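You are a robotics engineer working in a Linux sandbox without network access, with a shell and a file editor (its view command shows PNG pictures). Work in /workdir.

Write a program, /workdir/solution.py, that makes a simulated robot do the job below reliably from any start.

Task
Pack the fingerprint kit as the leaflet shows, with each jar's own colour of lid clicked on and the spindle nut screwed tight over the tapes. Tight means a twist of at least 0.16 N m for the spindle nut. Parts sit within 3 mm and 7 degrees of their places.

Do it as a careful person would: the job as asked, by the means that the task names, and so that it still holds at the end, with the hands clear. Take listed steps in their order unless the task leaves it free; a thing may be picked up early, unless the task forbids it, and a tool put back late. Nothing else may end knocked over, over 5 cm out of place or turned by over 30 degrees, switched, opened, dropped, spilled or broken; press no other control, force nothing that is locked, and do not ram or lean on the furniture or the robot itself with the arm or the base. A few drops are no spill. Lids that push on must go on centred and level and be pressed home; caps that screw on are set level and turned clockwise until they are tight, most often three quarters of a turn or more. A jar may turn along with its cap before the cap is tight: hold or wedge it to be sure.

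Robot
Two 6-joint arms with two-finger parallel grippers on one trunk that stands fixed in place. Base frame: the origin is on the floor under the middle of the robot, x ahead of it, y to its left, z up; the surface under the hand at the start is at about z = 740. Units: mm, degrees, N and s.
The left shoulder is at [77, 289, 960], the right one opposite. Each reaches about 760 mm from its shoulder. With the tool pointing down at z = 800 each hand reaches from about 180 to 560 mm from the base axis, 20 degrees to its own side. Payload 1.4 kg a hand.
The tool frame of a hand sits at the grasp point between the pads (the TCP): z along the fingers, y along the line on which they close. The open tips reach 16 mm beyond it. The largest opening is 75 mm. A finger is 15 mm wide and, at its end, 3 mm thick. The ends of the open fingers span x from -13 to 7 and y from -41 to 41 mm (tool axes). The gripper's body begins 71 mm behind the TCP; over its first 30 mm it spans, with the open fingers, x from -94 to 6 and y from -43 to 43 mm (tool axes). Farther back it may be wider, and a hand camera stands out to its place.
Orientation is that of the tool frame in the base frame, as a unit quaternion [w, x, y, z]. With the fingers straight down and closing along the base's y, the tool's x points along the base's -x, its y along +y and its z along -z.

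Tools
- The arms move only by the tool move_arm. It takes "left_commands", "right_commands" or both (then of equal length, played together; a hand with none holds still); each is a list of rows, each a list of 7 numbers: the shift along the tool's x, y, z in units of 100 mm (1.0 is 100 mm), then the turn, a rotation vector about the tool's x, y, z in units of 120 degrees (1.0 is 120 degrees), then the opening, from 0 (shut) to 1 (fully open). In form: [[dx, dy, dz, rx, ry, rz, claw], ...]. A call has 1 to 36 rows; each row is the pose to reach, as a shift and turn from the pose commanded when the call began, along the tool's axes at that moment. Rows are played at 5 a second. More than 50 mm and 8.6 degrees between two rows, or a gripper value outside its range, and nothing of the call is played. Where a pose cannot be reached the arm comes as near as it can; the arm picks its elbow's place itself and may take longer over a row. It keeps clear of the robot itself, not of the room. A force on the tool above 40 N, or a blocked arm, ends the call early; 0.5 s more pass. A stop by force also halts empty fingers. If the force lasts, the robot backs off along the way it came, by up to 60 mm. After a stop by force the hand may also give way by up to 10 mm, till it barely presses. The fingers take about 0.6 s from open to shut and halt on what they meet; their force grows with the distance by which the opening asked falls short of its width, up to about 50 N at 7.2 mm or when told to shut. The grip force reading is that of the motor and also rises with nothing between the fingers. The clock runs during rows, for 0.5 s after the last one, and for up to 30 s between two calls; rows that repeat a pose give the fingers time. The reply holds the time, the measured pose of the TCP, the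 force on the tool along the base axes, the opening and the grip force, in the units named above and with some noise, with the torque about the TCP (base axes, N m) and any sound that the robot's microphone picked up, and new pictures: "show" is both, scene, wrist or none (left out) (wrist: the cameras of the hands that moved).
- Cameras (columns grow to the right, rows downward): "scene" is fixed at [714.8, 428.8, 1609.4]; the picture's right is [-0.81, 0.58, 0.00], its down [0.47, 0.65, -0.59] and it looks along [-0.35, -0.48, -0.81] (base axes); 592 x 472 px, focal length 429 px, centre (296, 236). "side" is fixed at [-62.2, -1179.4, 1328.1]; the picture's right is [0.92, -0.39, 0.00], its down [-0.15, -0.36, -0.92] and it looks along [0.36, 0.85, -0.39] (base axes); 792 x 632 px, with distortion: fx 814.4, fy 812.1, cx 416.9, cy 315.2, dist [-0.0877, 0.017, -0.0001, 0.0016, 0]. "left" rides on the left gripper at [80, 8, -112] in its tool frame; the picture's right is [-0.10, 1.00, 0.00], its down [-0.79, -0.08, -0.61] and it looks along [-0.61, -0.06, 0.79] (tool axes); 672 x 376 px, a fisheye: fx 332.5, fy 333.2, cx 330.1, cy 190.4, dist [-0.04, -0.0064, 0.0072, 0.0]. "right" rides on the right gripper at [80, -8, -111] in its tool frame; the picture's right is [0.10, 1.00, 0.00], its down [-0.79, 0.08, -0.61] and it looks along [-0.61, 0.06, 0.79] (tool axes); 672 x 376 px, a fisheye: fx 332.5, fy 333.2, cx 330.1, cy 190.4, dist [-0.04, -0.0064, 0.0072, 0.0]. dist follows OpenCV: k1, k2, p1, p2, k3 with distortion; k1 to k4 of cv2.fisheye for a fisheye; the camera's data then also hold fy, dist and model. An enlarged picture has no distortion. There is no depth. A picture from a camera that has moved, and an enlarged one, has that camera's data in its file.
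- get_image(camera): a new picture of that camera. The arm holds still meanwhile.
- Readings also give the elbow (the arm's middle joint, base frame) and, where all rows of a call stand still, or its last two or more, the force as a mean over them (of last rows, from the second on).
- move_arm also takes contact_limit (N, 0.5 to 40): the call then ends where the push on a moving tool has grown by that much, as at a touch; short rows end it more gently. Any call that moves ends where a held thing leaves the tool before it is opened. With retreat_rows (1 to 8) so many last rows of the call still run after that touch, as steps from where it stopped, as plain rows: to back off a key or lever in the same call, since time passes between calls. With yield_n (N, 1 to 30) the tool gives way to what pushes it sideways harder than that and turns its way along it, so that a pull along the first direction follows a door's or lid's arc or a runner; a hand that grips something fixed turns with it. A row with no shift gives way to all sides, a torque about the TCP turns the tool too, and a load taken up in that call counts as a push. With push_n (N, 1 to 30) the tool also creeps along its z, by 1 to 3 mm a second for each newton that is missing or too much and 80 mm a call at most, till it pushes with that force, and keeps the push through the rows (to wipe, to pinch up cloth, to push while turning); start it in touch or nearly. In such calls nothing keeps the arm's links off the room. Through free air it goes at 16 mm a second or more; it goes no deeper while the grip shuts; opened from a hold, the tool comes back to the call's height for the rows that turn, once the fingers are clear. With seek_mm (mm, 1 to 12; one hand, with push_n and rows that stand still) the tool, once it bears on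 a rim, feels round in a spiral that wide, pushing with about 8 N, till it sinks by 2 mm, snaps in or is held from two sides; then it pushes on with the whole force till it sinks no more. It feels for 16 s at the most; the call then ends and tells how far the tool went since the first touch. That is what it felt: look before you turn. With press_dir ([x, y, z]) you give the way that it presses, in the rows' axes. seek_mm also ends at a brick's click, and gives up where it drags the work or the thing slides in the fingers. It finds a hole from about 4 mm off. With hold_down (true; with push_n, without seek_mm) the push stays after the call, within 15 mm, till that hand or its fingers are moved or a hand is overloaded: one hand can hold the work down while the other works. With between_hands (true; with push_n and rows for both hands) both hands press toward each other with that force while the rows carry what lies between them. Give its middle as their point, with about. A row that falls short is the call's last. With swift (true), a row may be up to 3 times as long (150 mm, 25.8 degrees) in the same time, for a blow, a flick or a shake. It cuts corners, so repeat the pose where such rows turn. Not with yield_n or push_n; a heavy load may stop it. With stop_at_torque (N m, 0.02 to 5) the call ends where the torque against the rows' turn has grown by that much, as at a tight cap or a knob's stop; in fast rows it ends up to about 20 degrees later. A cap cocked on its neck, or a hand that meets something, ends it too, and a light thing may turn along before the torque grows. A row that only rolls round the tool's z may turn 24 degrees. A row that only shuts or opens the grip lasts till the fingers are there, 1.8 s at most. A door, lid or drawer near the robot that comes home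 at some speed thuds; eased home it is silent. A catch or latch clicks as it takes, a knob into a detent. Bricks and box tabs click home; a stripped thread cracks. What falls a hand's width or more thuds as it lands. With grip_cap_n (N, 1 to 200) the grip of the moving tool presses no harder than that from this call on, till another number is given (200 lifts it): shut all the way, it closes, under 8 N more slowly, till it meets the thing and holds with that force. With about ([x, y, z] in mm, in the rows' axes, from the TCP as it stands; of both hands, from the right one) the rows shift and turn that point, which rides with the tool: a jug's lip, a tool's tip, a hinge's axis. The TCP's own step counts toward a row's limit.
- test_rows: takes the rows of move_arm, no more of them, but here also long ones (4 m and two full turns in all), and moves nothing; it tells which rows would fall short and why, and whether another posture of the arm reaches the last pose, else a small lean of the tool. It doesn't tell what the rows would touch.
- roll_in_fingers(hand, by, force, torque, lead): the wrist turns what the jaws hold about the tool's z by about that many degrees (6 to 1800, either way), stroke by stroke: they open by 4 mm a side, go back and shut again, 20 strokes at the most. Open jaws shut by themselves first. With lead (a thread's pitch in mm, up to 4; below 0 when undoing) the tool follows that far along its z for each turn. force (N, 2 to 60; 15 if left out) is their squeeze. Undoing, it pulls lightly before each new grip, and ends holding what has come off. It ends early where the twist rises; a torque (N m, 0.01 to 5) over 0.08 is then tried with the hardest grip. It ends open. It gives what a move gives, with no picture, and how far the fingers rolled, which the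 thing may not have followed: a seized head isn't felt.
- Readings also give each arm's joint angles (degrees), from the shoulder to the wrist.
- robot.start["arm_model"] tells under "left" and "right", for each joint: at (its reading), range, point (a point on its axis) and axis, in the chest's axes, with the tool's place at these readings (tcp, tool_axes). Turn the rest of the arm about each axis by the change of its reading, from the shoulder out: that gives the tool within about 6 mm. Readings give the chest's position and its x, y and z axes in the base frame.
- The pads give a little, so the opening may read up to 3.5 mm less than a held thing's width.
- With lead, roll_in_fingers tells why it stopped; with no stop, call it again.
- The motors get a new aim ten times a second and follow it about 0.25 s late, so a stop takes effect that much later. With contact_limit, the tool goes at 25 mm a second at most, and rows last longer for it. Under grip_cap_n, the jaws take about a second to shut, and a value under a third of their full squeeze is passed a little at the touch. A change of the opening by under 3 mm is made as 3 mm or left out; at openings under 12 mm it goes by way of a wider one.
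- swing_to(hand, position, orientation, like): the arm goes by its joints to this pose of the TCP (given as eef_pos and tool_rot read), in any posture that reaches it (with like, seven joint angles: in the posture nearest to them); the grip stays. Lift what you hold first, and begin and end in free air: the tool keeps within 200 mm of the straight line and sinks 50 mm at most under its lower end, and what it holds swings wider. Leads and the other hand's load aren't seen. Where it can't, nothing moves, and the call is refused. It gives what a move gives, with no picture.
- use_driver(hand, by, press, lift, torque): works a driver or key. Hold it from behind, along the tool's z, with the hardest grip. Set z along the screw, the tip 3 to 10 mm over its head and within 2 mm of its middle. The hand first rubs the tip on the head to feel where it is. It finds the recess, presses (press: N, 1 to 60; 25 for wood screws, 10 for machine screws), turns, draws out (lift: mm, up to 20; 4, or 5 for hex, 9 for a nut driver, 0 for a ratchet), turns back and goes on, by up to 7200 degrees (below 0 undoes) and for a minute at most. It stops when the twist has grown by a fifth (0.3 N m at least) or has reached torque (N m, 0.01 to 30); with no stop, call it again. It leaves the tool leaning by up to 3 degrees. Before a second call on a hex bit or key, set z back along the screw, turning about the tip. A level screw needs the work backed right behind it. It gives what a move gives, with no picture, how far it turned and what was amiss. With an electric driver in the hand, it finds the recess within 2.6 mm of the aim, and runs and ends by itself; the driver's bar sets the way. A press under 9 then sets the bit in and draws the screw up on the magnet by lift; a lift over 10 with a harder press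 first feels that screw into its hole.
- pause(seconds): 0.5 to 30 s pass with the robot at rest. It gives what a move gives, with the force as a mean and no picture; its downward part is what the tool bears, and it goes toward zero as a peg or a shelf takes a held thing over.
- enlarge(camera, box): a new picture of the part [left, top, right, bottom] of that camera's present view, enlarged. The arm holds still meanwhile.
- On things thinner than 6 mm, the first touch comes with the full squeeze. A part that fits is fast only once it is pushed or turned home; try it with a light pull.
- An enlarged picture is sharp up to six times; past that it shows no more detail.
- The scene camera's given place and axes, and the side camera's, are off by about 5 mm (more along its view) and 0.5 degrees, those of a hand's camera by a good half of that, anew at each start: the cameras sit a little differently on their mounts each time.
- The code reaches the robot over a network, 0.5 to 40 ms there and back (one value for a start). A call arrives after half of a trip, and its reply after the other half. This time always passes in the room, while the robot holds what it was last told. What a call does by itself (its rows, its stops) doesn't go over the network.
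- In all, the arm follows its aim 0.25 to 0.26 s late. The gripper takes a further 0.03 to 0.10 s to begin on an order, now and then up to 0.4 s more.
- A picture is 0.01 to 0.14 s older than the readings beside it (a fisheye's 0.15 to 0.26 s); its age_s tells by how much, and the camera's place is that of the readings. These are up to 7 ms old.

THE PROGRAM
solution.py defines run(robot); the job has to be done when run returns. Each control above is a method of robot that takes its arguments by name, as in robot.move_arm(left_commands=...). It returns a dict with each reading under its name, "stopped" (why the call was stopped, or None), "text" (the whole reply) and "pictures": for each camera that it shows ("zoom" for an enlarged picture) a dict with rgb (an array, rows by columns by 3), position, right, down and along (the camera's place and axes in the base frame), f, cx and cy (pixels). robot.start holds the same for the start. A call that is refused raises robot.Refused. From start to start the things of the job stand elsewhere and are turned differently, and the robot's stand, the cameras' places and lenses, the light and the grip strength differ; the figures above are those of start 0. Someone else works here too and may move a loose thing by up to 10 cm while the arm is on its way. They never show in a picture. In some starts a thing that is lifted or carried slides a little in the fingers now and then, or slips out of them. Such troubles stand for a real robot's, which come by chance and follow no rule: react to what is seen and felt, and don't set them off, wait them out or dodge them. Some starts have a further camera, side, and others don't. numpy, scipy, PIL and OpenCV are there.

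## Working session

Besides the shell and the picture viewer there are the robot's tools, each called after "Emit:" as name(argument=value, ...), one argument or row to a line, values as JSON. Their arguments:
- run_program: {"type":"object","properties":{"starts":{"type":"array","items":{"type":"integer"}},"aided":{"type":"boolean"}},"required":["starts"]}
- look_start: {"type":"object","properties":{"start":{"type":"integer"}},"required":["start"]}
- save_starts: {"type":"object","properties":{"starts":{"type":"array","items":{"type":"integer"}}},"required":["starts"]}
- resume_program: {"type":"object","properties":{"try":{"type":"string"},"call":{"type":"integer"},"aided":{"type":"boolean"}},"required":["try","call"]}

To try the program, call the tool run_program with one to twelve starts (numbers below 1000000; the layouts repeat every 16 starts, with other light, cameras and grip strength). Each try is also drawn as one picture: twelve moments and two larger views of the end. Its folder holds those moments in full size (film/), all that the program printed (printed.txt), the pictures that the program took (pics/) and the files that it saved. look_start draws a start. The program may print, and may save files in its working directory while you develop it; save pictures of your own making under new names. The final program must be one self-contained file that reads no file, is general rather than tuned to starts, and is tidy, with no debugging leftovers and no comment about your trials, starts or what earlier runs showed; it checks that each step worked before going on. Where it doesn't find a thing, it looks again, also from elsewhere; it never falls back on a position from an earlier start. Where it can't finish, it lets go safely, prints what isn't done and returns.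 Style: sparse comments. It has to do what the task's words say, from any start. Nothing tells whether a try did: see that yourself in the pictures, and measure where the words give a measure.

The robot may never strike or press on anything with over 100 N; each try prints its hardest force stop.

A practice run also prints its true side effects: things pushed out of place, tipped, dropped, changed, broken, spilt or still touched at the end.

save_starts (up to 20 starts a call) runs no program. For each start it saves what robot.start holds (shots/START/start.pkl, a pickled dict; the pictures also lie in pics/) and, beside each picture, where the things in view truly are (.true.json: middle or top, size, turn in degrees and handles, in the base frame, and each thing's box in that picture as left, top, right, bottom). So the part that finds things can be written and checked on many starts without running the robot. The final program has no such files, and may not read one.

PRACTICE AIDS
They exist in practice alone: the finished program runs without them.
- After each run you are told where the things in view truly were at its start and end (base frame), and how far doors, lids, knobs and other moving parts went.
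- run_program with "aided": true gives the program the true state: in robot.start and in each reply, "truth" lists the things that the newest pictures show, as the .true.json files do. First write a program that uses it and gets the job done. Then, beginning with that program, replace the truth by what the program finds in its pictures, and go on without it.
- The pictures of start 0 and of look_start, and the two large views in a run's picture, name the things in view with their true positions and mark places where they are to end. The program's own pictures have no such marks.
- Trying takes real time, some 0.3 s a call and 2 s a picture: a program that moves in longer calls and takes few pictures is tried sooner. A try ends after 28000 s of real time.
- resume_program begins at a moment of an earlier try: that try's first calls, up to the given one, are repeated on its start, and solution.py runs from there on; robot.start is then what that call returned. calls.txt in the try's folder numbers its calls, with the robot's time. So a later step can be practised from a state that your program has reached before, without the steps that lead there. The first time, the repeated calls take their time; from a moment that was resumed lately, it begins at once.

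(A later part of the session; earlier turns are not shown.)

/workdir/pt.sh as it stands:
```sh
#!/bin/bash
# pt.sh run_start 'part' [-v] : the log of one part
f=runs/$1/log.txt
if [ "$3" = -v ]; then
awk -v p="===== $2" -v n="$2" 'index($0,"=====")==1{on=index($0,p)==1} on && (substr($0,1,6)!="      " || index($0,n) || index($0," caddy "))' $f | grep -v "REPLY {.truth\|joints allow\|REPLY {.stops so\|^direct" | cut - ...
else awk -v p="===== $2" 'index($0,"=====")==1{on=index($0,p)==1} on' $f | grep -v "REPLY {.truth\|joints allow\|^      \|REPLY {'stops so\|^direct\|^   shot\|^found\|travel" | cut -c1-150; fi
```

```bash
cd /workdir && ./pt.sh 076_start223 'ink box' | head -40; ./pt.sh 076_start224 'black cards' | head -50; ./pt.sh 076_start221 'inner brush' | head -50
```

```text
===== ink box 72.72
plan ink box 4.58 right Grip(width=56, tips=44, heading=0) pitch -5.00 heading -64.55 site None q [-22.07  47.51  79.35  56.73  83.36  41.93]
    DOUBT ink box right share [0.2] [0.65] merit -14.67 7.89 [-6.21  0.66  0.29  0.11  0.14  0.86]
    DOUBT ink box right+scene+side share [0.2  0.18 0.42] [0.49 0.72 0.35] merit -32.84 -3.81 [-27.76  -7.85   1.52  -3.72  -0.29   3.64]
    lower [ 0.28  1.08 -0.07] dq [ 0.3  -0.3   5.22 -5.64  0.    0.  ] err [-0.13 -0.1   0.02 -0.01  0.03 -0.18]
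    DOUBT ink box right share [0.39] [0.54] merit -19.93 1.63 [-2.9  -4.63  1.26 -0.09 -0.2   1.29]
    DOUBT ink box right+scene+side share [0.43 0.63 0.71] [0.5  0.84 0.33] merit -13.70 -6.04 [-2.94 -4.61  1.32 -0.04 -0.13  1.28]
  colour -0.12 share [0.5] [95]
    lower [9.61 8.84 5.38] dq [-0.01  4.06  0.18 -4.36  0.   -1.07] err [ 0.08  0.27  0.23  0.75  3.9  -0.54]
    lower [ 0.38 -0.13 -0.15] dq [-0.4   0.85  0.72 -1.67  0.    0.  ] err [-0.02  0.14 -0.23  0.32 -0.06 -0.04]
  off [-0.28  0.23  0.12 -0.23 -0.1  -0.14]
  gripped 0.00
FAILURE ink box the fingers did not close on it 
gone ['ink box']
fallen ink box 1.02 1.10 [ 447.09 -378.95  788.  ] [0. 1. 0.] [-0.9  -0.43]
lettering [np.float64(0.024126216152709972), np.float64(0.39958105911491393)]
plan ink box 54.25 right Grip(width=16, tips=42, heading=90) pitch 80.00 heading 24.01 site [ 221.42 -433.5 ] q [ -5.81  53.88  69.31  61.36  95.27 -2
    DOUBT ink box right share [0.41] [0.96] merit -22.59 16.98 [-4.56  0.06  1.26  2.71 -2.51  0.53]
    DOUBT ink box right+scene+side share [0.41 0.51 0.43] [0.86 0.06 0.33] merit -48.24 -15.35 [-5.75 -0.11  1.13  2.64 -1.6   1.79]
    lower [-0.34 -0.08  0.13] dq [-0.48 -2.24  7.02 -6.67 -2.54 -1.94] err [-0.04 -0.13  0.21 -0.18 -0.08  0.04]
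    DOUBT ink box right share [0.71] [0.78] merit 12.99 15.76 [ 0.84  0.16 -0.16  0.08 -1.06 -0.02]
    DOUBT ink box right+scene+side share [0.7  0.09 0.27] [0.78 0.09 0.42] merit -16.07 -10.72 [ 0.84  0.16 -0.17  0.08 -1.06 -0.02]
    lower [-1.1   1.05 -0.28] dq [ 0.48  2.3   4.09 -6.61  0.   -0.79] err [ 0.01 -0.   -0.09 -0.09  0.27 -0.3 ]
    lower [-0.79 -0.62  0.53] dq [ 0.42  0.79  0.57 -1.68  0.    0.  ] err [ 0.16  0.06 -0.01 -0.16  0.   -0.06]
  off [ 1.04 -0.25 -0.43 -0.28 -0.03 -0.02]
  gripped 15.50
    DOUBT ink box right share [0.7] [0.8] merit 2.84 9.48 [ 0.49  7.46  1.86 10.95  0.09  0.41]
    DOUBT ink box right+scene+side share [0.7  0.23 0.55] [0.62 0.46 0.74] merit -20.25 10.65 [ 0.05 11.43  1.38 15.14  0.47  0.79]
  in hand [ 0.38 11.66  2.31 14.37  0.75 -0.17] 15.50
  bring -29.28 [-35.79  45.32  99.76  57.71  92.56  -5.97]
    DOUBT ink box right share [0.38] [0.85] merit 5.06 11.36 [-0.24  2.1   4.38  0.86 -0.33 -0.42]
    DOUBT ink box right+scene+side share [0.38 0.21 0.41] [0.85 0.27 0.19] merit -26.28 -16.68 [-0.24  2.11  4.35  0.82 -0.32 -0.43]
plan ink box 34.24 right Grip(width=16, tips=42, heading=90) pitch 51.25 heading -30.14 site [ 250. -450.] q [-35.3   57.79  85.4   73.48  93.5   -4.1
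    lower [-0.76  0.02  0.62] dq [-0.55  2.13  0.96 -3.33  0.    0.  ] err [ 0.14  0.01 -0.03 -0.17  0.06 -0.07]
    lower [0.24 0.24 0.37] dq [ 0.41  4.91 -0.33 -4.53  0.    0.  ] err [ 0.03 -0.16  0.22 -0.26 -0.01 -0.13]
  off [ 0.13  0.3  -0.35 -0.14  0.16 -0.07]
  gripped 15.50
  in hand [ 0.21 -1.15 -1.18 -0.47  0.02 -0.65] 15.50
  bring 30.65 [ -66.9    14.95  142.73   28.8    39.25 -101.62]
plan ink box 5.65 right Grip(width=56, tips=44, heading=0) pitch -5.00 heading -59.00 site None q [-42.64  20.86 125.42  36.58  88.26  16.16]
===== black cards 68.62
plan black cards 5.87 right Grip(width=56, tips=44, heading=0) pitch 10.00 heading 59.93 site None q [-19.62  22.35 116.84  33.84  79.95 -81.11]
    DOUBT caddy right share [0.81] [0.81] merit 15.55 16.66 [-2.19  2.22  1.39  0.26  0.05  0.31]
    lower [-1.26  1.2  -0.51] dq [ 0.89  2.51  1.82 -4.24  0.    0.  ] err [-0.03  0.19 -0.38  0.09  0.05  0.02]
    lower [-0.09  0.01 -0.36] dq [-0.53  4.05  2.84 -6.87  0.    0.  ] err [ 0.1  -0.12  0.17 -0.17  0.11  0.13]
  off [ 0.09  0.04  0.34 -0.18  0.03 -0.2 ]
  gripped 55.60
  in hand [ 0.23 -0.1   0.95 -0.14 -0.21 -0.47] 55.60
  bring 5.46 [29.12 52.76 64.96 48.48 92.91 21.45]
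  align [-4.31  2.35 46.01] 0.75 +- [0.29 0.1  0.33 0.16 0.17 0.19] force [3.1 0.8 1.8] cams 1
    lower [ 0.37  0.66 -0.41] dq [-0.72  0.55  1.85 -2.78  0.    0.  ] err [-0.01 -0.26  0.39 -0.2   0.05 -0.15]
    DOUBT caddy right share [0.81] [0.76] merit 9.51 15.08 [-0.53  1.05  0.9  -0.04 -0.07  0.13]
  align [ 0.88 -0.58 33.49] 0.66 +- [0.27 0.09 0.32 0.15 0.19 0.18] force [-0.6  0.5  1.3] cams 1
    lower [-0.93  0.05 -0.34] dq [ 0.66 -0.37  2.31 -2.37  0.64  0.  ] err [ 0.04 -0.16  0.12 -0.21  0.2  -0.04]
  crept 7 24.66 [ 0.64  0.76 15.99] force 0.60
  crept 9 15.99 [0.46 0.58 1.73] force 2.60
    DOUBT black cards right share [0.77] [0.49] merit 5.08 6.34 [-0.11 -0.51 20.03  0.13 -0.61  0.07]
    DOUBT black cards right+scene+side share [0.77 0.35 0.  ] [0.49 0.79 0.  ] merit -5.11 19.20 [-0.11 -0.49 20.07  0.12 -0.65  0.1 ]
  seated black cards [ 1.02  0.66 19.3 ] 0.76 caddy [382.72 -34.58 774.21]
FAILURE black cards it does not sit right 
gone []
plan black cards 13.61 left Grip(width=56, tips=44, heading=0) pitch 37.50 heading 4.00 site None q [ 45.38  56.68  58.07  40.39 117.92  45.75]
  colour 0.53 share [0.33, 0.43, 0.28] [88, 68, 76]
    lower [ 1.87 -1.86 -0.57] dq [-0.5   0.39  3.92 -3.95  0.    0.  ] err [-0.04 -0.37  0.45  0.34 -0.06 -0.17]
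    lower [-0.34  0.04 -0.08] dq [ 0.3   0.97  5.26 -5.89  0.    0.  ] err [-0.03 -0.02  0.07 -0.11 -0.05 -0.24]
  off [ 0.33  0.02 -0.14 -0.21 -0.07 -0.34]
  gripped 55.10
    DOUBT black cards left share [0.94] [0.94] merit 21.83 21.90 [ 0.51  0.17 -2.17  0.19  0.2  -0.29]
    DOUBT black cards left+scene+side share [0.94 0.4  0.46] [1.   0.88 0.86] merit 35.01 68.77 [  0.2    0.29 -15.5    0.31   0.47   0.15]
  in hand [  0.57   0.2  -12.29   0.22   0.13   0.44] 55.10
  bring 4.57 [ 45.67  57.59  57.98  40.13 118.8   46.25]
  align [-1.54  0.25 49.21] 0.70 +- [0.24 0.07 0.14 0.08 0.2  0.11] force [0.4 0.9 2.4] cams 1
    lower [-2.01  1.4  -0.58] dq [ 0.26  0.27  2.96 -3.53  0.76  0.  ] err [ 0.1   0.08  0.04 -0.48  0.37  0.  ]
  align [-1.95  0.73 34.96] 0.42 +- [0.35 0.07 0.15 0.08 0.33 0.12] force [-0.1  0.1  0.9] cams 1
    lower [-0.4   1.38 -1.08] dq [-0.29  0.52  1.5  -2.31  0.    0.  ] err [-0.01 -0.01 -0.18 -0.   -0.21 -0.01]
    lower [-0.67  1.29 -1.01] dq [ 0.01  0.12  1.93 -2.57  0.    0.  ] err [ 0.04 -0.19  0.22 -0.38 -0.08 -0.05]
    lower [-1.69  1.35 -0.62] dq [ 0.02  0.37  1.26 -1.97  0.    0.  ] err [-0.05 -0.13  0.26 -0.61 -0.01 -0.09]
    lower [-1.38  1.46 -2.58] dq [ 0.25  0.71  0.65 -1.37  0.    0.  ] err [ 0.03 -0.14 -0.19 -0.06  0.03 -0.05]
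    lower [ 0.17 -0.15  0.22] dq [ 0.08  0.68  0.82 -1.39  0.    0.  ] err [ 0.02  0.22 -0.4   0.38 -0.02 -0.06]
  crept 7 25.22 [-0.2   0.13  4.44] force 2.50
  seated black cards [ 0.28 -0.6   0.3 ] 0.27 caddy [383.21 -34.83 774.08]
===== inner brush 154.41
plan inner brush 13.34 left Grip(width=24, tips=112, heading=None) pitch -30.00 heading 112.35 site None q [-13.78  49.    70.16  57.36  60.02  99.49]
    lower [0.83 0.2  0.03] dq [ 0.24  1.12  2.84 -3.8  -0.6   0.  ] err [-0.03  0.18 -0.3   0.55 -0.16 -0.01]
    lower [0.81 0.06 0.16] dq [-0.04  1.97  3.91 -5.4   0.    0.  ] err [ 0.    0.15 -0.32  0.6   0.05 -0.05]
  off [ 0.3  -0.7  -0.01  0.36 -0.   -0.08]
  gripped 22.80
  in hand [-0.32 -0.66  0.19 -0.22 -0.02 -0.21] 22.80
  bring -133.44 [  28.56   57.77   52.18   63.03  119.16 -107.85]
FAILURE inner brush the way there is blocked 
    DOUBT caddy side share [0.77] [0.81] merit 17.38 17.86 [ 0.3  -2.22  0.   -0.    0.   -0.87]
  bring -134.31 [  28.63   56.85   54.09   61.69  119.06 -108.73]
FAILURE inner brush the way there is blocked 
  bring 106.56 [-13.91  53.45  61.92  64.32  59.62  92.58]
plan inner brush 14.13 left Grip(width=24, tips=112, heading=None) pitch 30.00 heading -2.38 site None q [ 0.63 35.53 84.6  30.41 89.01 -2.09]
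    lower [ 1.09 -0.27  0.4 ] dq [-0.23  1.04  3.45 -3.71  0.    0.  ] err [-0.03  0.05 -0.08  0.29 -0.02  0.1 ]
    lower [ 0.47 -0.15 -0.54] dq [-0.04  1.78  4.43 -5.85  0.    0.  ] err [-0.05  0.06 -0.31  0.41  0.01  0.1 ]
  off [-0.1  -0.19  0.7  -0.31 -0.2  -0.09]
  gripped 22.60
  in hand [ 0.29 -4.57  1.4  -1.26 -0.1  -0.31] 22.60
  bring -13.84 [16.04 45.97 66.34 37.86 91.09  1.37]
  align [ 1.88 -0.64 48.13] 0.30 +- [0.1  0.6  0.23 0.28 0.07 0.71] force [-3.1  2.   0.7] cams 1
  watched [ 1.89 -0.01 47.57] 0.48
    lower [0.17 0.57 1.72] dq [-0.45 -1.16  4.77 -4.3   0.    0.  ] err [ 0.02  0.03  0.33 -0.42 -0.04  0.02]
  align [ 0.1   0.99 36.75] 0.19 +- [0.1  0.5  0.15 0.23 0.05 0.71] force [10.6 -3.3  1.1] cams 1
  watched [-0.   -0.04 37.2 ] 0.06
    lower [-0.41 -0.26  0.05] dq [ 0.08  0.21  2.64 -2.77  0.    0.  ] err [-0.05  0.    0.11 -0.15 -0.02 -0.24]
  crept 7 25.05 [-0.11 -1.33  4.24] force 2.10
  seated inner brush [ 0.13 -1.34 -0.13] 1.00 caddy [528.03  60.11 774.06]
```

```bash
cd /workdir && ./pt.sh 076_start223 'ink box' -v | head -30; ./pt.sh 076_start223 'black cards' | head -30;  ./pt.sh 076_start224 'black cards' -v | grep -B12 "does not sit"
```

```text
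===== ink box 72.72
plan ink box 4.58 right Grip(width=56, tips=44, heading=0) pitch -5.00 heading -64.55 site None q [-22.07  47.51  79.35  56.73  83.36  41.93
  travel right [ 445.49 -401.08  860.14] via 0.00 0.00 860.14 800.00 1.47 [1.  0.9 1. ]
      right ink box NO share 0.20 n 19 of 95 sur 2.00 [-0.11  0.09 -0.34 -0.08 -0.02  0.04]
    DOUBT ink box right share [0.2] [0.65] merit -14.67 7.89 [-6.21  0.66  0.29  0.11  0.14  0.86]
      scene caddy ok share 0.91 n 117 of 127 sur 0.49 [ 0.09 -0.01  0.05  0.    0.   -0.  ]
      side caddy NO share 1.00 n 15 of 15 sur 0.18 [-0.02  0.01 -0.02 -0.    0.    0.  ]
      right ink box NO share 0.20 n 19 of 95 sur 2.01 [-0.1   0.09 -0.34 -0.08 -0.02  0.04]
      scene ink box NO share 0.18 n 6 of 33 sur 0.95 [ 0.28  0.16  0.13  0.17 -0.24 -0.04]
      side ink box NO share 0.42 n 13 of 30 sur 3.75 [-0.57  0.02 -0.69 -0.04  0.2   0.58]
    DOUBT ink box right+scene+side share [0.2  0.18 0.42] [0.49 0.72 0.35] merit -32.84 -3.81 [-27.76  -7.85   1.52  -3.72  -0.29   3.64]
   shot 94 t 462.70
   shot 95 t 462.70
   shot 96 t 462.70
    lower [ 0.28  1.08 -0.07] dq [ 0.3  -0.3   5.22 -5.64  0.    0.  ] err [-0.13 -0.1   0.02 -0.01  0.03 -0.18]
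      right ink box NO share 0.39 n 38 of 95 sur 6.19 [-1.3   1.09  2.68  0.12 -0.7   0.31]
    DOUBT ink box right share [0.39] [0.54] merit -19.93 1.63 [-2.9  -4.63  1.26 -0.09 -0.2   1.29]
      scene caddy ok share 0.93 n 133 of 142 sur 0.39 [ 0.07 -0.01  0.05  0.    0.    0.  ]
      side caddy NO share 1.00 n 15 of 15 sur 0.17 [ 0.01 -0.01  0.01 -0.   -0.   -0.  ]
      right ink box NO share 0.43 n 42 of 95 sur 6.34 [-1.36  1.14  2.71  0.16 -0.68  0.44]
      scene ink box NO share 0.63 n 12 of 19 sur 0.49 [ 0.03  0.05  0.    0.08 -0.06  0.09]
      side ink box NO share 0.71 n 12 of 17 sur 4.25 [-4.5   3.1   0.75  2.17  3.4   1.2 ]
    DOUBT ink box right+scene+side share [0.43 0.63 0.71] [0.5  0.84 0.33] merit -13.70 -6.04 [-2.94 -4.61  1.32 -0.04 -0.13  1.28]
   shot 97 t 465.30
   shot 98 t 465.30
   shot 99 t 465.30
  colour -0.12 share [0.5] [95]
    lower [9.61 8.84 5.38] dq [-0.01  4.06  0.18 -4.36  0.   -1.07] err [ 0.08  0.27  0.23  0.75  3.9  -0.54]
    lower [ 0.38 -0.13 -0.15] dq [-0.4   0.85  0.72 -1.67  0.    0.  ] err [-0.02  0.14 -0.23  0.32 -0.06 -0.04]
  off [-0.28  0.23  0.12 -0.23 -0.1  -0.14]
===== black cards 70.33
plan black cards 5.01 right Grip(width=56, tips=44, heading=0) pitch -0.00 heading -64.03 site None q [-25.2   57.48  58.46  62.48  89.82  38.66]
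    lower [-0.34  0.69 -0.25] dq [ 0.26  0.86  2.86 -4.07  0.    0.  ] err [-0.02 -0.07  0.05 -0.21  0.   -0.35]
    lower [ 0.53  0.06 -0.21] dq [-0.39  1.53  4.37 -6.28  0.    0.  ] err [-0.08 -0.23  0.4  -0.29 -0.12  0.03]
  off [-0.2   0.49  0.21 -0.05  0.13  0.21]
  gripped 55.50
  in hand [0.23 0.15 1.22 0.13 0.48 0.37] 55.50
  bring 89.81 [ 33.05  24.28 115.37  38.58  89.47 -57.24]
  align [-0.07 -2.34 48.03] 0.35 +- [0.24 0.09 0.35 0.17 0.15 0.16] force [-1.1 -1.   0.4] cams 1
    lower [-0.57 -0.72 -0.56] dq [-0.52  1.66  1.03 -2.7   0.    0.  ] err [ 0.03  0.03 -0.21  0.14 -0.09 -0.05]
  align [ 1.13 -0.24 34.61] 0.14 +- [0.22 0.08 0.31 0.15 0.15 0.14] force [0.2 0.2 1.1] cams 1
    lower [0.91 0.15 0.27] dq [ 0.51  1.1   0.94 -2.09  0.    0.  ] err [ 0.1   0.16 -0.12  0.26  0.02 -0.03]
  crept 7 25.27 [ 0.39 -0.07 14.72] force 2.50
  crept 8 14.72 [-0.07  0.33  3.15] force 3.00
  seated black cards [-0.13  0.58 -0.18] 0.84 caddy [380.52 -61.36 774.1 ]
      right caddy ok share 0.86 n 175 of 217 sur 1.74 [ 0.46  0.87  0.21  0.11 -0.1   0.01]
      right black cards ok share 0.77 n 66 of 86 sur 4.61 [-1.65  0.24  0.27  0.64 -2.46 -0.22]
    DOUBT black cards right share [0.77] [0.49] merit 5.08 6.34 [-0.11 -0.51 20.03  0.13 -0.61  0.07]
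      scene caddy ok share 0.92 n 320 of 347 sur 1.10 [ 0.06  0.05  0.07  0.01  0.01 -0.01]
      side caddy NO share 0.97 n 39 of 40 sur 0.84 [ 0.01  0.01 -0.02 -0.    0.01  0.  ]
      right black cards ok share 0.77 n 66 of 86 sur 4.66 [-1.67  0.25  0.28  0.63 -2.49 -0.19]
      scene black cards NO share 0.35 n 11 of 31 sur 4.36 [ 1.1  -0.25  0.86 -0.34 -0.32  0.92]
    DOUBT black cards right+scene+side share [0.77 0.35 0.  ] [0.49 0.79 0.  ] merit -5.11 19.20 [-0.11 -0.49 20.07  0.12 -0.65  0.1 ]
   shot 83 t 409.50
   shot 84 t 409.50
   shot 85 t 409.50
  seated black cards [ 1.02  0.66 19.3 ] 0.76 caddy [382.72 -34.58 774.21]
FAILURE black cards it does not sit right 
```

```bash
cd /workdir && ls && wc -l src/*.py
```

```text
base.py
bench.py
cal1.pkl
cal2.py
cal3.py
calls.py
cam.py
det0.pkl
det8.pkl
drift.py
ed.py
ent.py
exp.py
exp_a.py
exp_cal.py
exp_deck.py
exp_drop.py
exp_fall.py
exp_fault.py
exp_nut.py
exp_nut2.py
exp_nut3.py
exp_nut4.py
exp_res.py
exp_servo.py
exp_swiv.py
exp_tip.py
fingerG.npy
fitprof.py
inhand.py
ins.sh
lay.py
lg.sh
lint.py
log.txt
mk.sh
mm.py
mont.py
mp.py
mz.py
off.py
offl.py
old
pics
pt.sh
rim.py
runs
sh.py
shots
slips.py
solution.py
src
st.py
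start0
surv.py
t.py
t10.py
t11.py
t12.py
t13.py
t14.py
t15.py
t16.py
t17.py
t18.py
t19.py
t2.py
t20.py
t21.py
t22.py
t23.py
t24.py
t25.py
t26.py
t27.py
t28.py
t29.py
t3.py
t30.py
t31.py
t32.py
t33.py
t34.py
t35.py
t36.py
t37.py
t38.py
t39.py
t4.py
t40.py
t41.py
t42.py
t43.py
t44.py
t45.py
t46.py
t47.py
t48.py
t49.py
t5.py
t50.py
t51.py
t52.py
t53.py
t54.py
t55.py
t56.py
t57.py
t58.py
t59.py
t6.py
t60.py
t61.py
t62.py
t63.py
t64.py
t65.py
t66.py
t67.py
t68.py
t69.py
t7.py
t70.py
t71.py
t72.py
t73.py
t74.py
t75.py
t76.py
t8.py
t9.py
v
   209 src/a_geom.py
   172 src/b_shapes.py
   176 src/c1_track.py
   113 src/c2_detect.py
   247 src/d_arm.py
   258 src/e_world.py
   208 src/f_survey.py
   190 src/g_plan.py
   399 src/h_job.py
  1972 total
```

```bash
cd /workdir && cat src/h*.py
```

```text
from g_plan import *
#MAIN


# ---------------------------------------------------------------- the job

CREEP = np.array([0.18, 0.07, 0.18, 0.05, 0.3, 0.05])
SLIDES = [(4 + abs(way) / 8, np.r_[way * Z, 0, 0, 0], [0.6, 0.2, 1.5, 0.2, 1, 0.2]) for way in (0, -4, -8, -12, -16, -20, 4, 8, 12)]
SWIVELS = [(4 + abs(angle) / 8, np.r_[0, 0, 0, angle * Y], [1.2, 0.2, 1.2, 0.3, 2 + abs(angle) / 15, 0.3])
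           for size in (4, 9, 15, 22, 30, 40) for angle in (size, -size)]
SLIPS = SLIDES[:6] + [(6, 0, 10 * CREEP)] + [(cost + 3, *doubt) for cost, *doubt in SWIVELS]
KNOCKS = [(cost - 2, *doubt) for cost, *doubt in SLIDES] + [(4, 0, 10 * CREEP)] + SWIVELS
GRIPPED = [1, 0.4, 0.7, 0.7, 0.7, 0.7]
STUCK = [(7, np.r_[height * Z, 0, 0, 0], [1.2, 1.2, 2, 2.5, 2.5, 1.5]) for height in (6, 11, 16, 22)]
LEANS = [(4, np.r_[0, 0, 0, turn], [1, 1, 0.3, 2, 2, 0]) for turn in 6 * circle(6)]
TIPS = [(5, [0, 13 * way, height, angle * way, 0, 0], [0.5, 3, 1, 3, 1, 1])
        for height, angle in ((13.5, 30), (17.5, 42)) for way in (1, -1)]
PECKS = np.vstack([np.zeros((2, 3)), 1.6 * circle(5)])
TIGHT = 0.24


def centred(T, part):
    """A part's pose in the tool's frame, once the fingers have squared it up between them."""
    up = unit(T[:3, 2] * [1, 0, 1])
    side = unit(T[:3, 1] - up * (up @ T[:3, 1]))
    if not part.is_round:
        side = max(Y, -Y, np.cross(up, Y), np.cross(Y, up), key=lambda way: way @ T[:3, 1])
    return pose(T[:3, 3] * [1, 0, 1], np.c_[np.cross(side, up), side, up])


def askew(part):
    """The ways in which a part may stand askew in its hole: a slim one leans, and a pack tips over the rim."""
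    return LEANS if part.is_slim else TIPS * (not part.is_round and part.parent is not None)


class Packer(Planner):
    unsure = True  # whether the table has to be looked over before the next step
    way, setbacks = None, 0  # the plan for the part in hand, and how often it was tried
    given_up = ()

    def reach_for(self, part, plan):
        """Brings the open fingers around a part, looking twice on the way down."""
        arm = plan.arm
        target = lambda height: raised(part.pose @ plan.grasp, height)
        for other in self.arms:
            if other is not arm:
                self.park(other)
        lift = hover_height(part, plan.grip)
        self.travel(arm, target(lift), min(OPEN, plan.grip.width + SPARE))
        turn, lean = 0 if part.is_round and not part.lies else 5, 1 if part.kind.foot else 0
        near = [(4, 0, [5, 5, 0, 0, 0, turn])] + askew(part)
        far = [] if part.done else [(6, 0, [10, 10, lean / 3, lean, lean, turn])]
        for height, tolerance, doubts in ((lift - 20, np.inf, near + far), (0, 1.5, near)):
            if not self.confirm(part, doubts, arm) and not part.done:
                part.deny('it is not where it was seen')
            arm.lower(target(height), PAD, tolerance)

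    def grips(self, plan, force):
        plan.arm.squeeze(force)
        log('  gripped', plan.arm.width)  #DBG
        return -3.8 < plan.arm.width - plan.grip.width < 4

    def take(self, part, plan):
        arm, before = plan.arm, (self.belief.mean.copy(), self.belief.cov.copy())
        try:
            self.reach_for(part, plan)
            log('  off', to_twist(inverse(part.pose @ plan.grasp) @ arm.pose))  #DBG
            if not self.grips(plan, part.kind.squeeze):
                part.deny('the fingers did not close on it')
        except Failure:
            self.belief.mean, self.belief.cov = before  # the looks may have fitted the wrong edges
            raise
        part.origin = part.pose
        part.put(arm.pose @ centred(inverse(arm.pose) @ part.pose, part), GRIPPED, arm)
        arm.load = part
        arm.rise(30)
        self.check_load(arm)
        log('  in hand', to_twist(plan.grasp @ part.local(self.belief.mean)), arm.width)  #DBG

    def check_load(self, arm, knocked=False):
        """Measures how the part sits in the fingers."""
        part = arm.load
        if arm.width < 6:
            raise Failure('it has slipped out of the fingers')
        self.belief.loosen(part.block, CREEP)
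        doubts = [(2, -self.belief.mean[part.block], GRIPPED), *(KNOCKS if knocked else SLIPS)]
        return self.examine(part, doubts, arm, thorough=knocked)

    def holds_well(self, plan):
        part = plan.arm.load
        slid = -(plan.grasp @ part.local(self.belief.mean))[2, 3]
        return slid < 0.6 * (2 * part.middle[2] - plan.grip.tips)

    def holding(self, arm, T):
        """The tool pose that puts the held part at this pose."""
        return T @ inverse(arm.load.local(self.belief.mean))

    def foot(self, arm):
        return arm.load.local(self.belief.mean)[:3, 3]

    def offset(self, part):
        return (inverse(self.seat(part)) @ part.pose)[:3, 3]

    def clears(self, arm, poses):
        """Whether the hand's body and camera keep off everything at these poses."""
        gaps, far = self.gaps(arm, poses, hand_spheres(arm.side, arm.width), Solids(self.obstacles(arm, arm.load)))
        return ((gaps > 1) | (far < 110)).all(-1)

    def best_turn(self, arm, T, entry):
        """How the held part is best turned to go in at this pose; None if the hand can't take it there."""
        turns, obstacles = spin(Z, np.arange(0, 360, 6.0 if arm.load.is_round else 180)), self.obstacles(arm, arm.load)
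        poses = self.holding(arm, T @ turns)
        for spare in (1, 4, 8):
            costs = self.rate(arm, raised(poses, spare), arm.width + SPARE, entry + 25, obstacles)
            costs[~self.clears(arm, poses)] = np.inf
            if np.isfinite(costs.min()):
                return turns[costs.argmin()]
        return None

    def bring(self, arm, seat, entry):
        """Carries the held part to over a seat; returns the tool's pose by the part's height over that seat."""
        turn = self.best_turn(arm, seat(), entry)
        if turn is None:
            raise Failure('its place is out of reach')
        target = lambda height: self.holding(arm, raised(seat() @ turn, height))
        log('  bring', heading_of(target(0)), arm.solve(target(0)))  #DBG
        self.travel(arm, target(entry + 26 + 12 * (arm.load.kind.shape is TAPE)))
        return target

    def release(self, plan, rest, parent=None):
        """Lets go of the held part where it comes to rest, turned as it is."""
        arm, part = plan.arm, plan.arm.load
        rest = rest @ spin(Z, yaw_of(inverse(rest) @ part.pose))
        arm.open(arm.width + SPARE)
        arm.load = None
        part.put(rest, SEATED, parent)
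        arm.rise(hover_height(part, plan.grip))

    def set_down(self, plan):
        arm, part = plan.arm, plan.arm.load
        entry = DEPTH if plan.site[2, 3] > TABLE + 3 else 0
        target = self.bring(arm, lambda: plan.site, entry)
        for height in (entry + 10, -1):
            self.check_load(arm)
            arm.slide(target(height), self.foot(arm), step=6)
        self.release(plan, pose([*part.pose[:2, 3], plan.site[2, 3]], plan.site[:3, :3]))
        part.stand(part.pose, 1.5)
        if not self.confirm(part, [(4, 0, [4, 4, 0, 0, 0, 0])], arm):
            part.deny('it did not stay where it was put')

    def check_decks(self, fits):
        if any(fit.amiss for fit in fits) and not any(fit.size >= 20 and fit.share > 0.58 for fit in fits):
            raise Failure('the caddy is not where it was seen')

    def align(self, arm, knocked):
        """Looks at the held part over the caddy, with the fixed cameras too where the hand's own leaves doubt."""
        part = arm.load
        fits, decks = self.check_load(arm, knocked)
        if not fits[0].good: log('  NOT SEEN in hand')  #DBG
        spread = np.diag(self.belief.predict(lambda x: inverse(self.caddy.locate(x)) @ part.locate(x))[1])
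        log('  align', self.offset(part), lean_of(part.pose), '+-', np.sqrt(spread), 'force', arm.force, 'cams', len(fits))  #DBG
        if len(self.truth): log('  truth', [(t['name'], t['centre'], t['tilt']) for t in self.truth if 'caddy' in t['name'] or norm(np.array(t['centre'])[:2] - part.pose[:2, 3]) < 15], 'believed', locus(part.pose, part.shape.spheres[:, 2].max() / 2 * Z), self.caddy.pose[:3, 3])  #DBG
        if len(fits) == 1 and (spread[:2].sum() > 0.25 or not decks[0].good):
            decks += self.examine(part, [])[1]
            log('  watched', self.offset(part), lean_of(part.pose))  #DBG
        self.check_decks(decks)

    def sinks(self, arm):
        """Lets the held part creep into its seat, short of the bottom, where it would swivel; returns whether it went in."""
        part, entry = arm.load, arm.load.kind.entry
        floor, rows = entry - 4 if part.kind in (LIDS, NUTS) else 4.5, 7
        for force, ceiling in ((4, entry - 2), (4, entry - 4), (4, entry - 4), (7, floor + 1.5)):
            before = self.offset(part)[2]
            arm.creep(rows, force)
            log('  crept', rows, before, self.offset(part), 'force', arm.force[2])  #DBG
            if part.kind is NUTS and self.offset(part)[2] > floor:
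                arm.creep(4, 8, seek_mm=4)
                log('  sought', self.offset(part))  #DBG
            *aside, height = self.offset(part)
            if height > ceiling or norm(aside) > 4 or arm.width < 6:
                return False
            if height < floor:
                break
            rows = int((height - floor + 1) / np.clip((before - height) / rows, 1.4, 3.2)) + 1
        return True

    def enter(self, arm, target):
        """Lowers the held part into its seat, trying all around where it lands on the rim."""
        entry = arm.load.kind.entry
        for peck, aside in enumerate(pose(self.setbacks * PECKS)):
            for height, tolerance, knocked in ((entry + 13, np.inf, peck > 0), (entry + 3, 1.2, False)):
                self.align(arm, knocked)
                if not self.clears(arm, target(0)):
                    raise Failure('it has swivelled too far in the fingers')
                arm.lower(aside @ target(height), self.foot(arm), tolerance)
            inside = self.sinks(arm)
            arm.sync()
            if inside or 'snap' in arm.heard:
                return
            log('  RIM')  #DBG
            arm.slide(target(entry + 24))
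        raise Failure('it does not go in')

    def press(self, arm):
        rest = arm.aim
        for force in (14, 22, 29, 35):
            if 'snap' not in arm.heard:
                arm.bear(-force * Z, point=self.foot(arm), rows=3, hold=2)
                log('  press', force, self.offset(arm.load), lean_of(arm.load.pose), arm.force, arm.torque)  #DBG
        arm.send(np.linspace(arm.aim, rest, 4)[1:], hold=2)
        if 'snap' not in arm.heard:
            raise Failure('it did not click')

    def start_thread(self, arm, target):
        seat = self.seat(arm.load)
        poses = seat @ spin(-Z, np.arange(0, 91, 5.0)) @ inverse(seat) @ target(self.offset(arm.load)[2] - 1)
        usable = np.isfinite(self.rate(arm, poses, arm.width + SPARE, 30, self.obstacles(arm, arm.load))).cumprod().sum()
        log('  first stroke', 5 * usable - 5)  #DBG
        if usable > 1:
            arm.twist(poses[:usable], TIGHT)

    def insert(self, plan):
        arm, part = plan.arm, plan.arm.load
        target, arm.heard = self.bring(arm, lambda: self.seat(part), part.kind.entry), ''
        try:
            self.enter(arm, target)
            if part.kind is LIDS:
                self.press(arm)
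            elif part.kind is NUTS:
                self.start_thread(arm, target)
        except (Failure, self.robot.Refused):
            if not (part.kind is LIDS and 'snap' in arm.heard):
                raise
        self.release(plan, raised(self.seat(part), self.offset(part)[2] * (part.kind is NUTS)), self.caddy)
        part.done = True
        if part.kind is NUTS:
            self.belief.loosen(part.block, [0, 0, 1.5, 0, 0, 0])
        if part.kind is not LIDS:
            self.inspect(part, arm)

    def inspect(self, part, arm=None):
        """Makes sure that a packed part sits in its place."""
        part.done = False
        if not self.confirm(part, STUCK * bool(arm) + askew(part), arm):
            part.deny('it did not stay in its place')
        T = inverse(self.seat(part)) @ part.pose
        *aside, height = locus(T, part.middle) - part.middle
        log('  seated', part.name, np.r_[aside, height], lean_of(T), 'caddy', self.caddy.pose[:3, 3])  #DBG
        part.done = bool(norm(aside) < 2.7 and height < (12 if part.kind is NUTS else 3.5) and lean_of(T) < 6)
        if not part.done:
            raise Failure('it does not sit right')

    def tighten(self, nut):
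        """Turns the nut clockwise, stroke by stroke, till it is down and its torque stops the hand twice."""
        plan, sweep = self.plan_strokes(nut)
        arm, stops, low = plan.arm, 0, False
        self.reach_for(nut, plan)
        if norm(self.offset(nut)[:2]) > 4 or lean_of(nut.pose) > 8:
            nut.done = False
            raise Failure('it has come off its thread')
        grasp = spin(Z, yaw_of(inverse(self.seat(nut)) @ nut.pose)) @ plan.grasp
        tool = lambda angles: raised(self.seat(nut), self.offset(nut)[2] - 0.5) @ spin(-Z, angles) @ grasp
        for _ in range(int(3000 / sweep) + 4):
            low = low or self.offset(nut)[2] < 1
            if not self.grips(plan, 50 if low else 20):
                raise Failure('the fingers did not close on it')
            stopped = arm.twist(tool(np.linspace(0, sweep, int(sweep / (2.5 if low else 7)) + 2)[1:]), TIGHT)
            log('  stroke', self.offset(nut), 'head', heading_of(arm.pose), 'T', arm.torque, 'w', arm.width, arm.heard)  #DBG
            stops = stops + 1 if stopped else 0
            arm.open(plan.grip.width + SPARE)
            if stops >= (2 if low else 4):
                break
            turned = sweep / 2 + wrap(heading_of(tool(sweep / 2)) - heading_of(arm.pose))
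            arm.follow(arm.solve(tool(np.linspace(turned, 0, 12)[1:])), hold=1)
            self.belief.loosen(nut.block, [0, 0, 0.4, 0, 0, 0])
            self.check_decks(self.examine(nut, [] if low else [(4, 0, [2, 2, 3, 3, 3, 0])], arm)[1])
        arm.rise(hover_height(nut, plan.grip))
        if not (low and stops >= 2):
            raise Failure('it does not screw down tight')
        return True

    @property
    def carrier(self):
        return next((arm for arm in self.arms if arm.load), None)

    def withdraw(self, arm):
        arm.sync()
        if arm.load:
            arm.squeeze(arm.load.kind.squeeze)
            if arm.width < 6:
                arm.load.lose()
                arm.load = None
        if arm.pose[2, 3] < 925:
            if not arm.load:
                arm.open(max(arm.opening, arm.width + SPARE))
            arm.rise(60)

    def take_stock(self):
        for arm in self.arms:
            self.withdraw(arm)
        if self.carrier:
            self.check_caddy(self.fixed_shots() + [(self.carrier, self.snap(self.carrier))])
        else:
            self.survey()
        self.unsure = False

    def attempt(self, step, part, tries):
        """Repeats a step till it says that it is done, and takes stock after each failure."""
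        for arm in self.arms:
            arm.snags.clear()
        for _ in range(tries):
            try:
                if self.unsure:
                    self.take_stock()
                self.venture = None
                if step(part):
                    return True
            except (Failure, ValueError, self.robot.Refused) as failure:
                log('FAILURE', part.name, failure, __import__('traceback').format_exc() if isinstance(failure, ValueError) else '')  #DBG
                self.dump()  #DBG
                print(f'{part.name}: {failure}')
                self.unsure = True
                if self.venture:
                    self.venture[0].snags.append(self.venture[1])
        return False

    def put_back(self, part):
        """Sets the held part down where it came from or elsewhere; failing that, with the hand as it took it."""
        arm = self.carrier
        if arm:
            self.setbacks += 1
            sites = [T for T in (part.origin, *self.free_sites(part)) if self.best_turn(arm, T, DEPTH) is not None]
            if sites and self.setbacks < 7:
                self.set_down(self.way._replace(site=sites[max(self.setbacks - 3, 0) % len(sites)]))
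            else:
                self.travel(arm, raised(part.origin @ self.way.grasp, 40))
                self.let_go(part)
        return True

    def let_go(self, part):
        """Lowers the held part gently onto whatever is below it."""
        arm, self.unsure = self.carrier, True
        if arm:
            for _ in range(4):
                arm.creep(30, 3)
            arm.open(arm.width + SPARE)
            part.lose()
            arm.load = None
        return True

    def pack(self, part):
        """Moves a part to its seat or to a site on the way; after two failures, or if it hangs by its edge, it is put back."""
        if not part.known:
            raise Failure('it is not to be seen')
        if not (part.done or self.carrier):
            self.way, self.setbacks = self.plan(part), 0
            self.take(part, self.way)
        if self.carrier and self.setbacks < 2 and self.holds_well(self.way):
            self.setbacks += 1
            (self.insert if self.way.site is None else self.set_down)(self.way)
        self.put_back(part)
        return part.done and (part.kind is not NUTS or self.tighten(part))

    def recheck(self, part):
        for arm in self.arms:
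            self.park(arm)
        self.inspect(part)
        return True

    def stays(self, part):
        return part.done and (part.shape in (JAR, LID, TAPE, NUT) or self.attempt(self.recheck, part, 1))

    def work(self):
        """Packs all parts in order, then checks those that stand loose, and packs anew what has shifted."""
        for _ in range(4):
            due = [part for part in self.parts.values() if part.name not in self.given_up and not self.stays(part)]
            log('===== checked', time.process_time())  #DBG
            for part in due:
                log('=====', part.name, time.process_time()); self.dump() if self.caddy.known else 0  #DBG
                if part.support in self.given_up or not self.attempt(self.pack, part, 12):
                    self.given_up += (part.name,)
                    if self.carrier and not self.attempt(self.put_back, part, 4) and not self.attempt(self.let_go, part, 3):
                        return
            if not due:
                return


def run(robot):
    packer = Packer(robot)
    packer.work()
    for arm in packer.arms:
        try:
            packer.withdraw(arm)
            if not arm.load:
                packer.park(arm)
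        except (Failure, ValueError, robot.Refused) as failure:
            print(f'{arm.name} hand: {failure}')
    undone = [part.name for part in packer.parts.values() if part.name in packer.given_up or not part.done]
    print('Not done: ' + ', '.join(undone) if undone else 'The kit is packed.')
```

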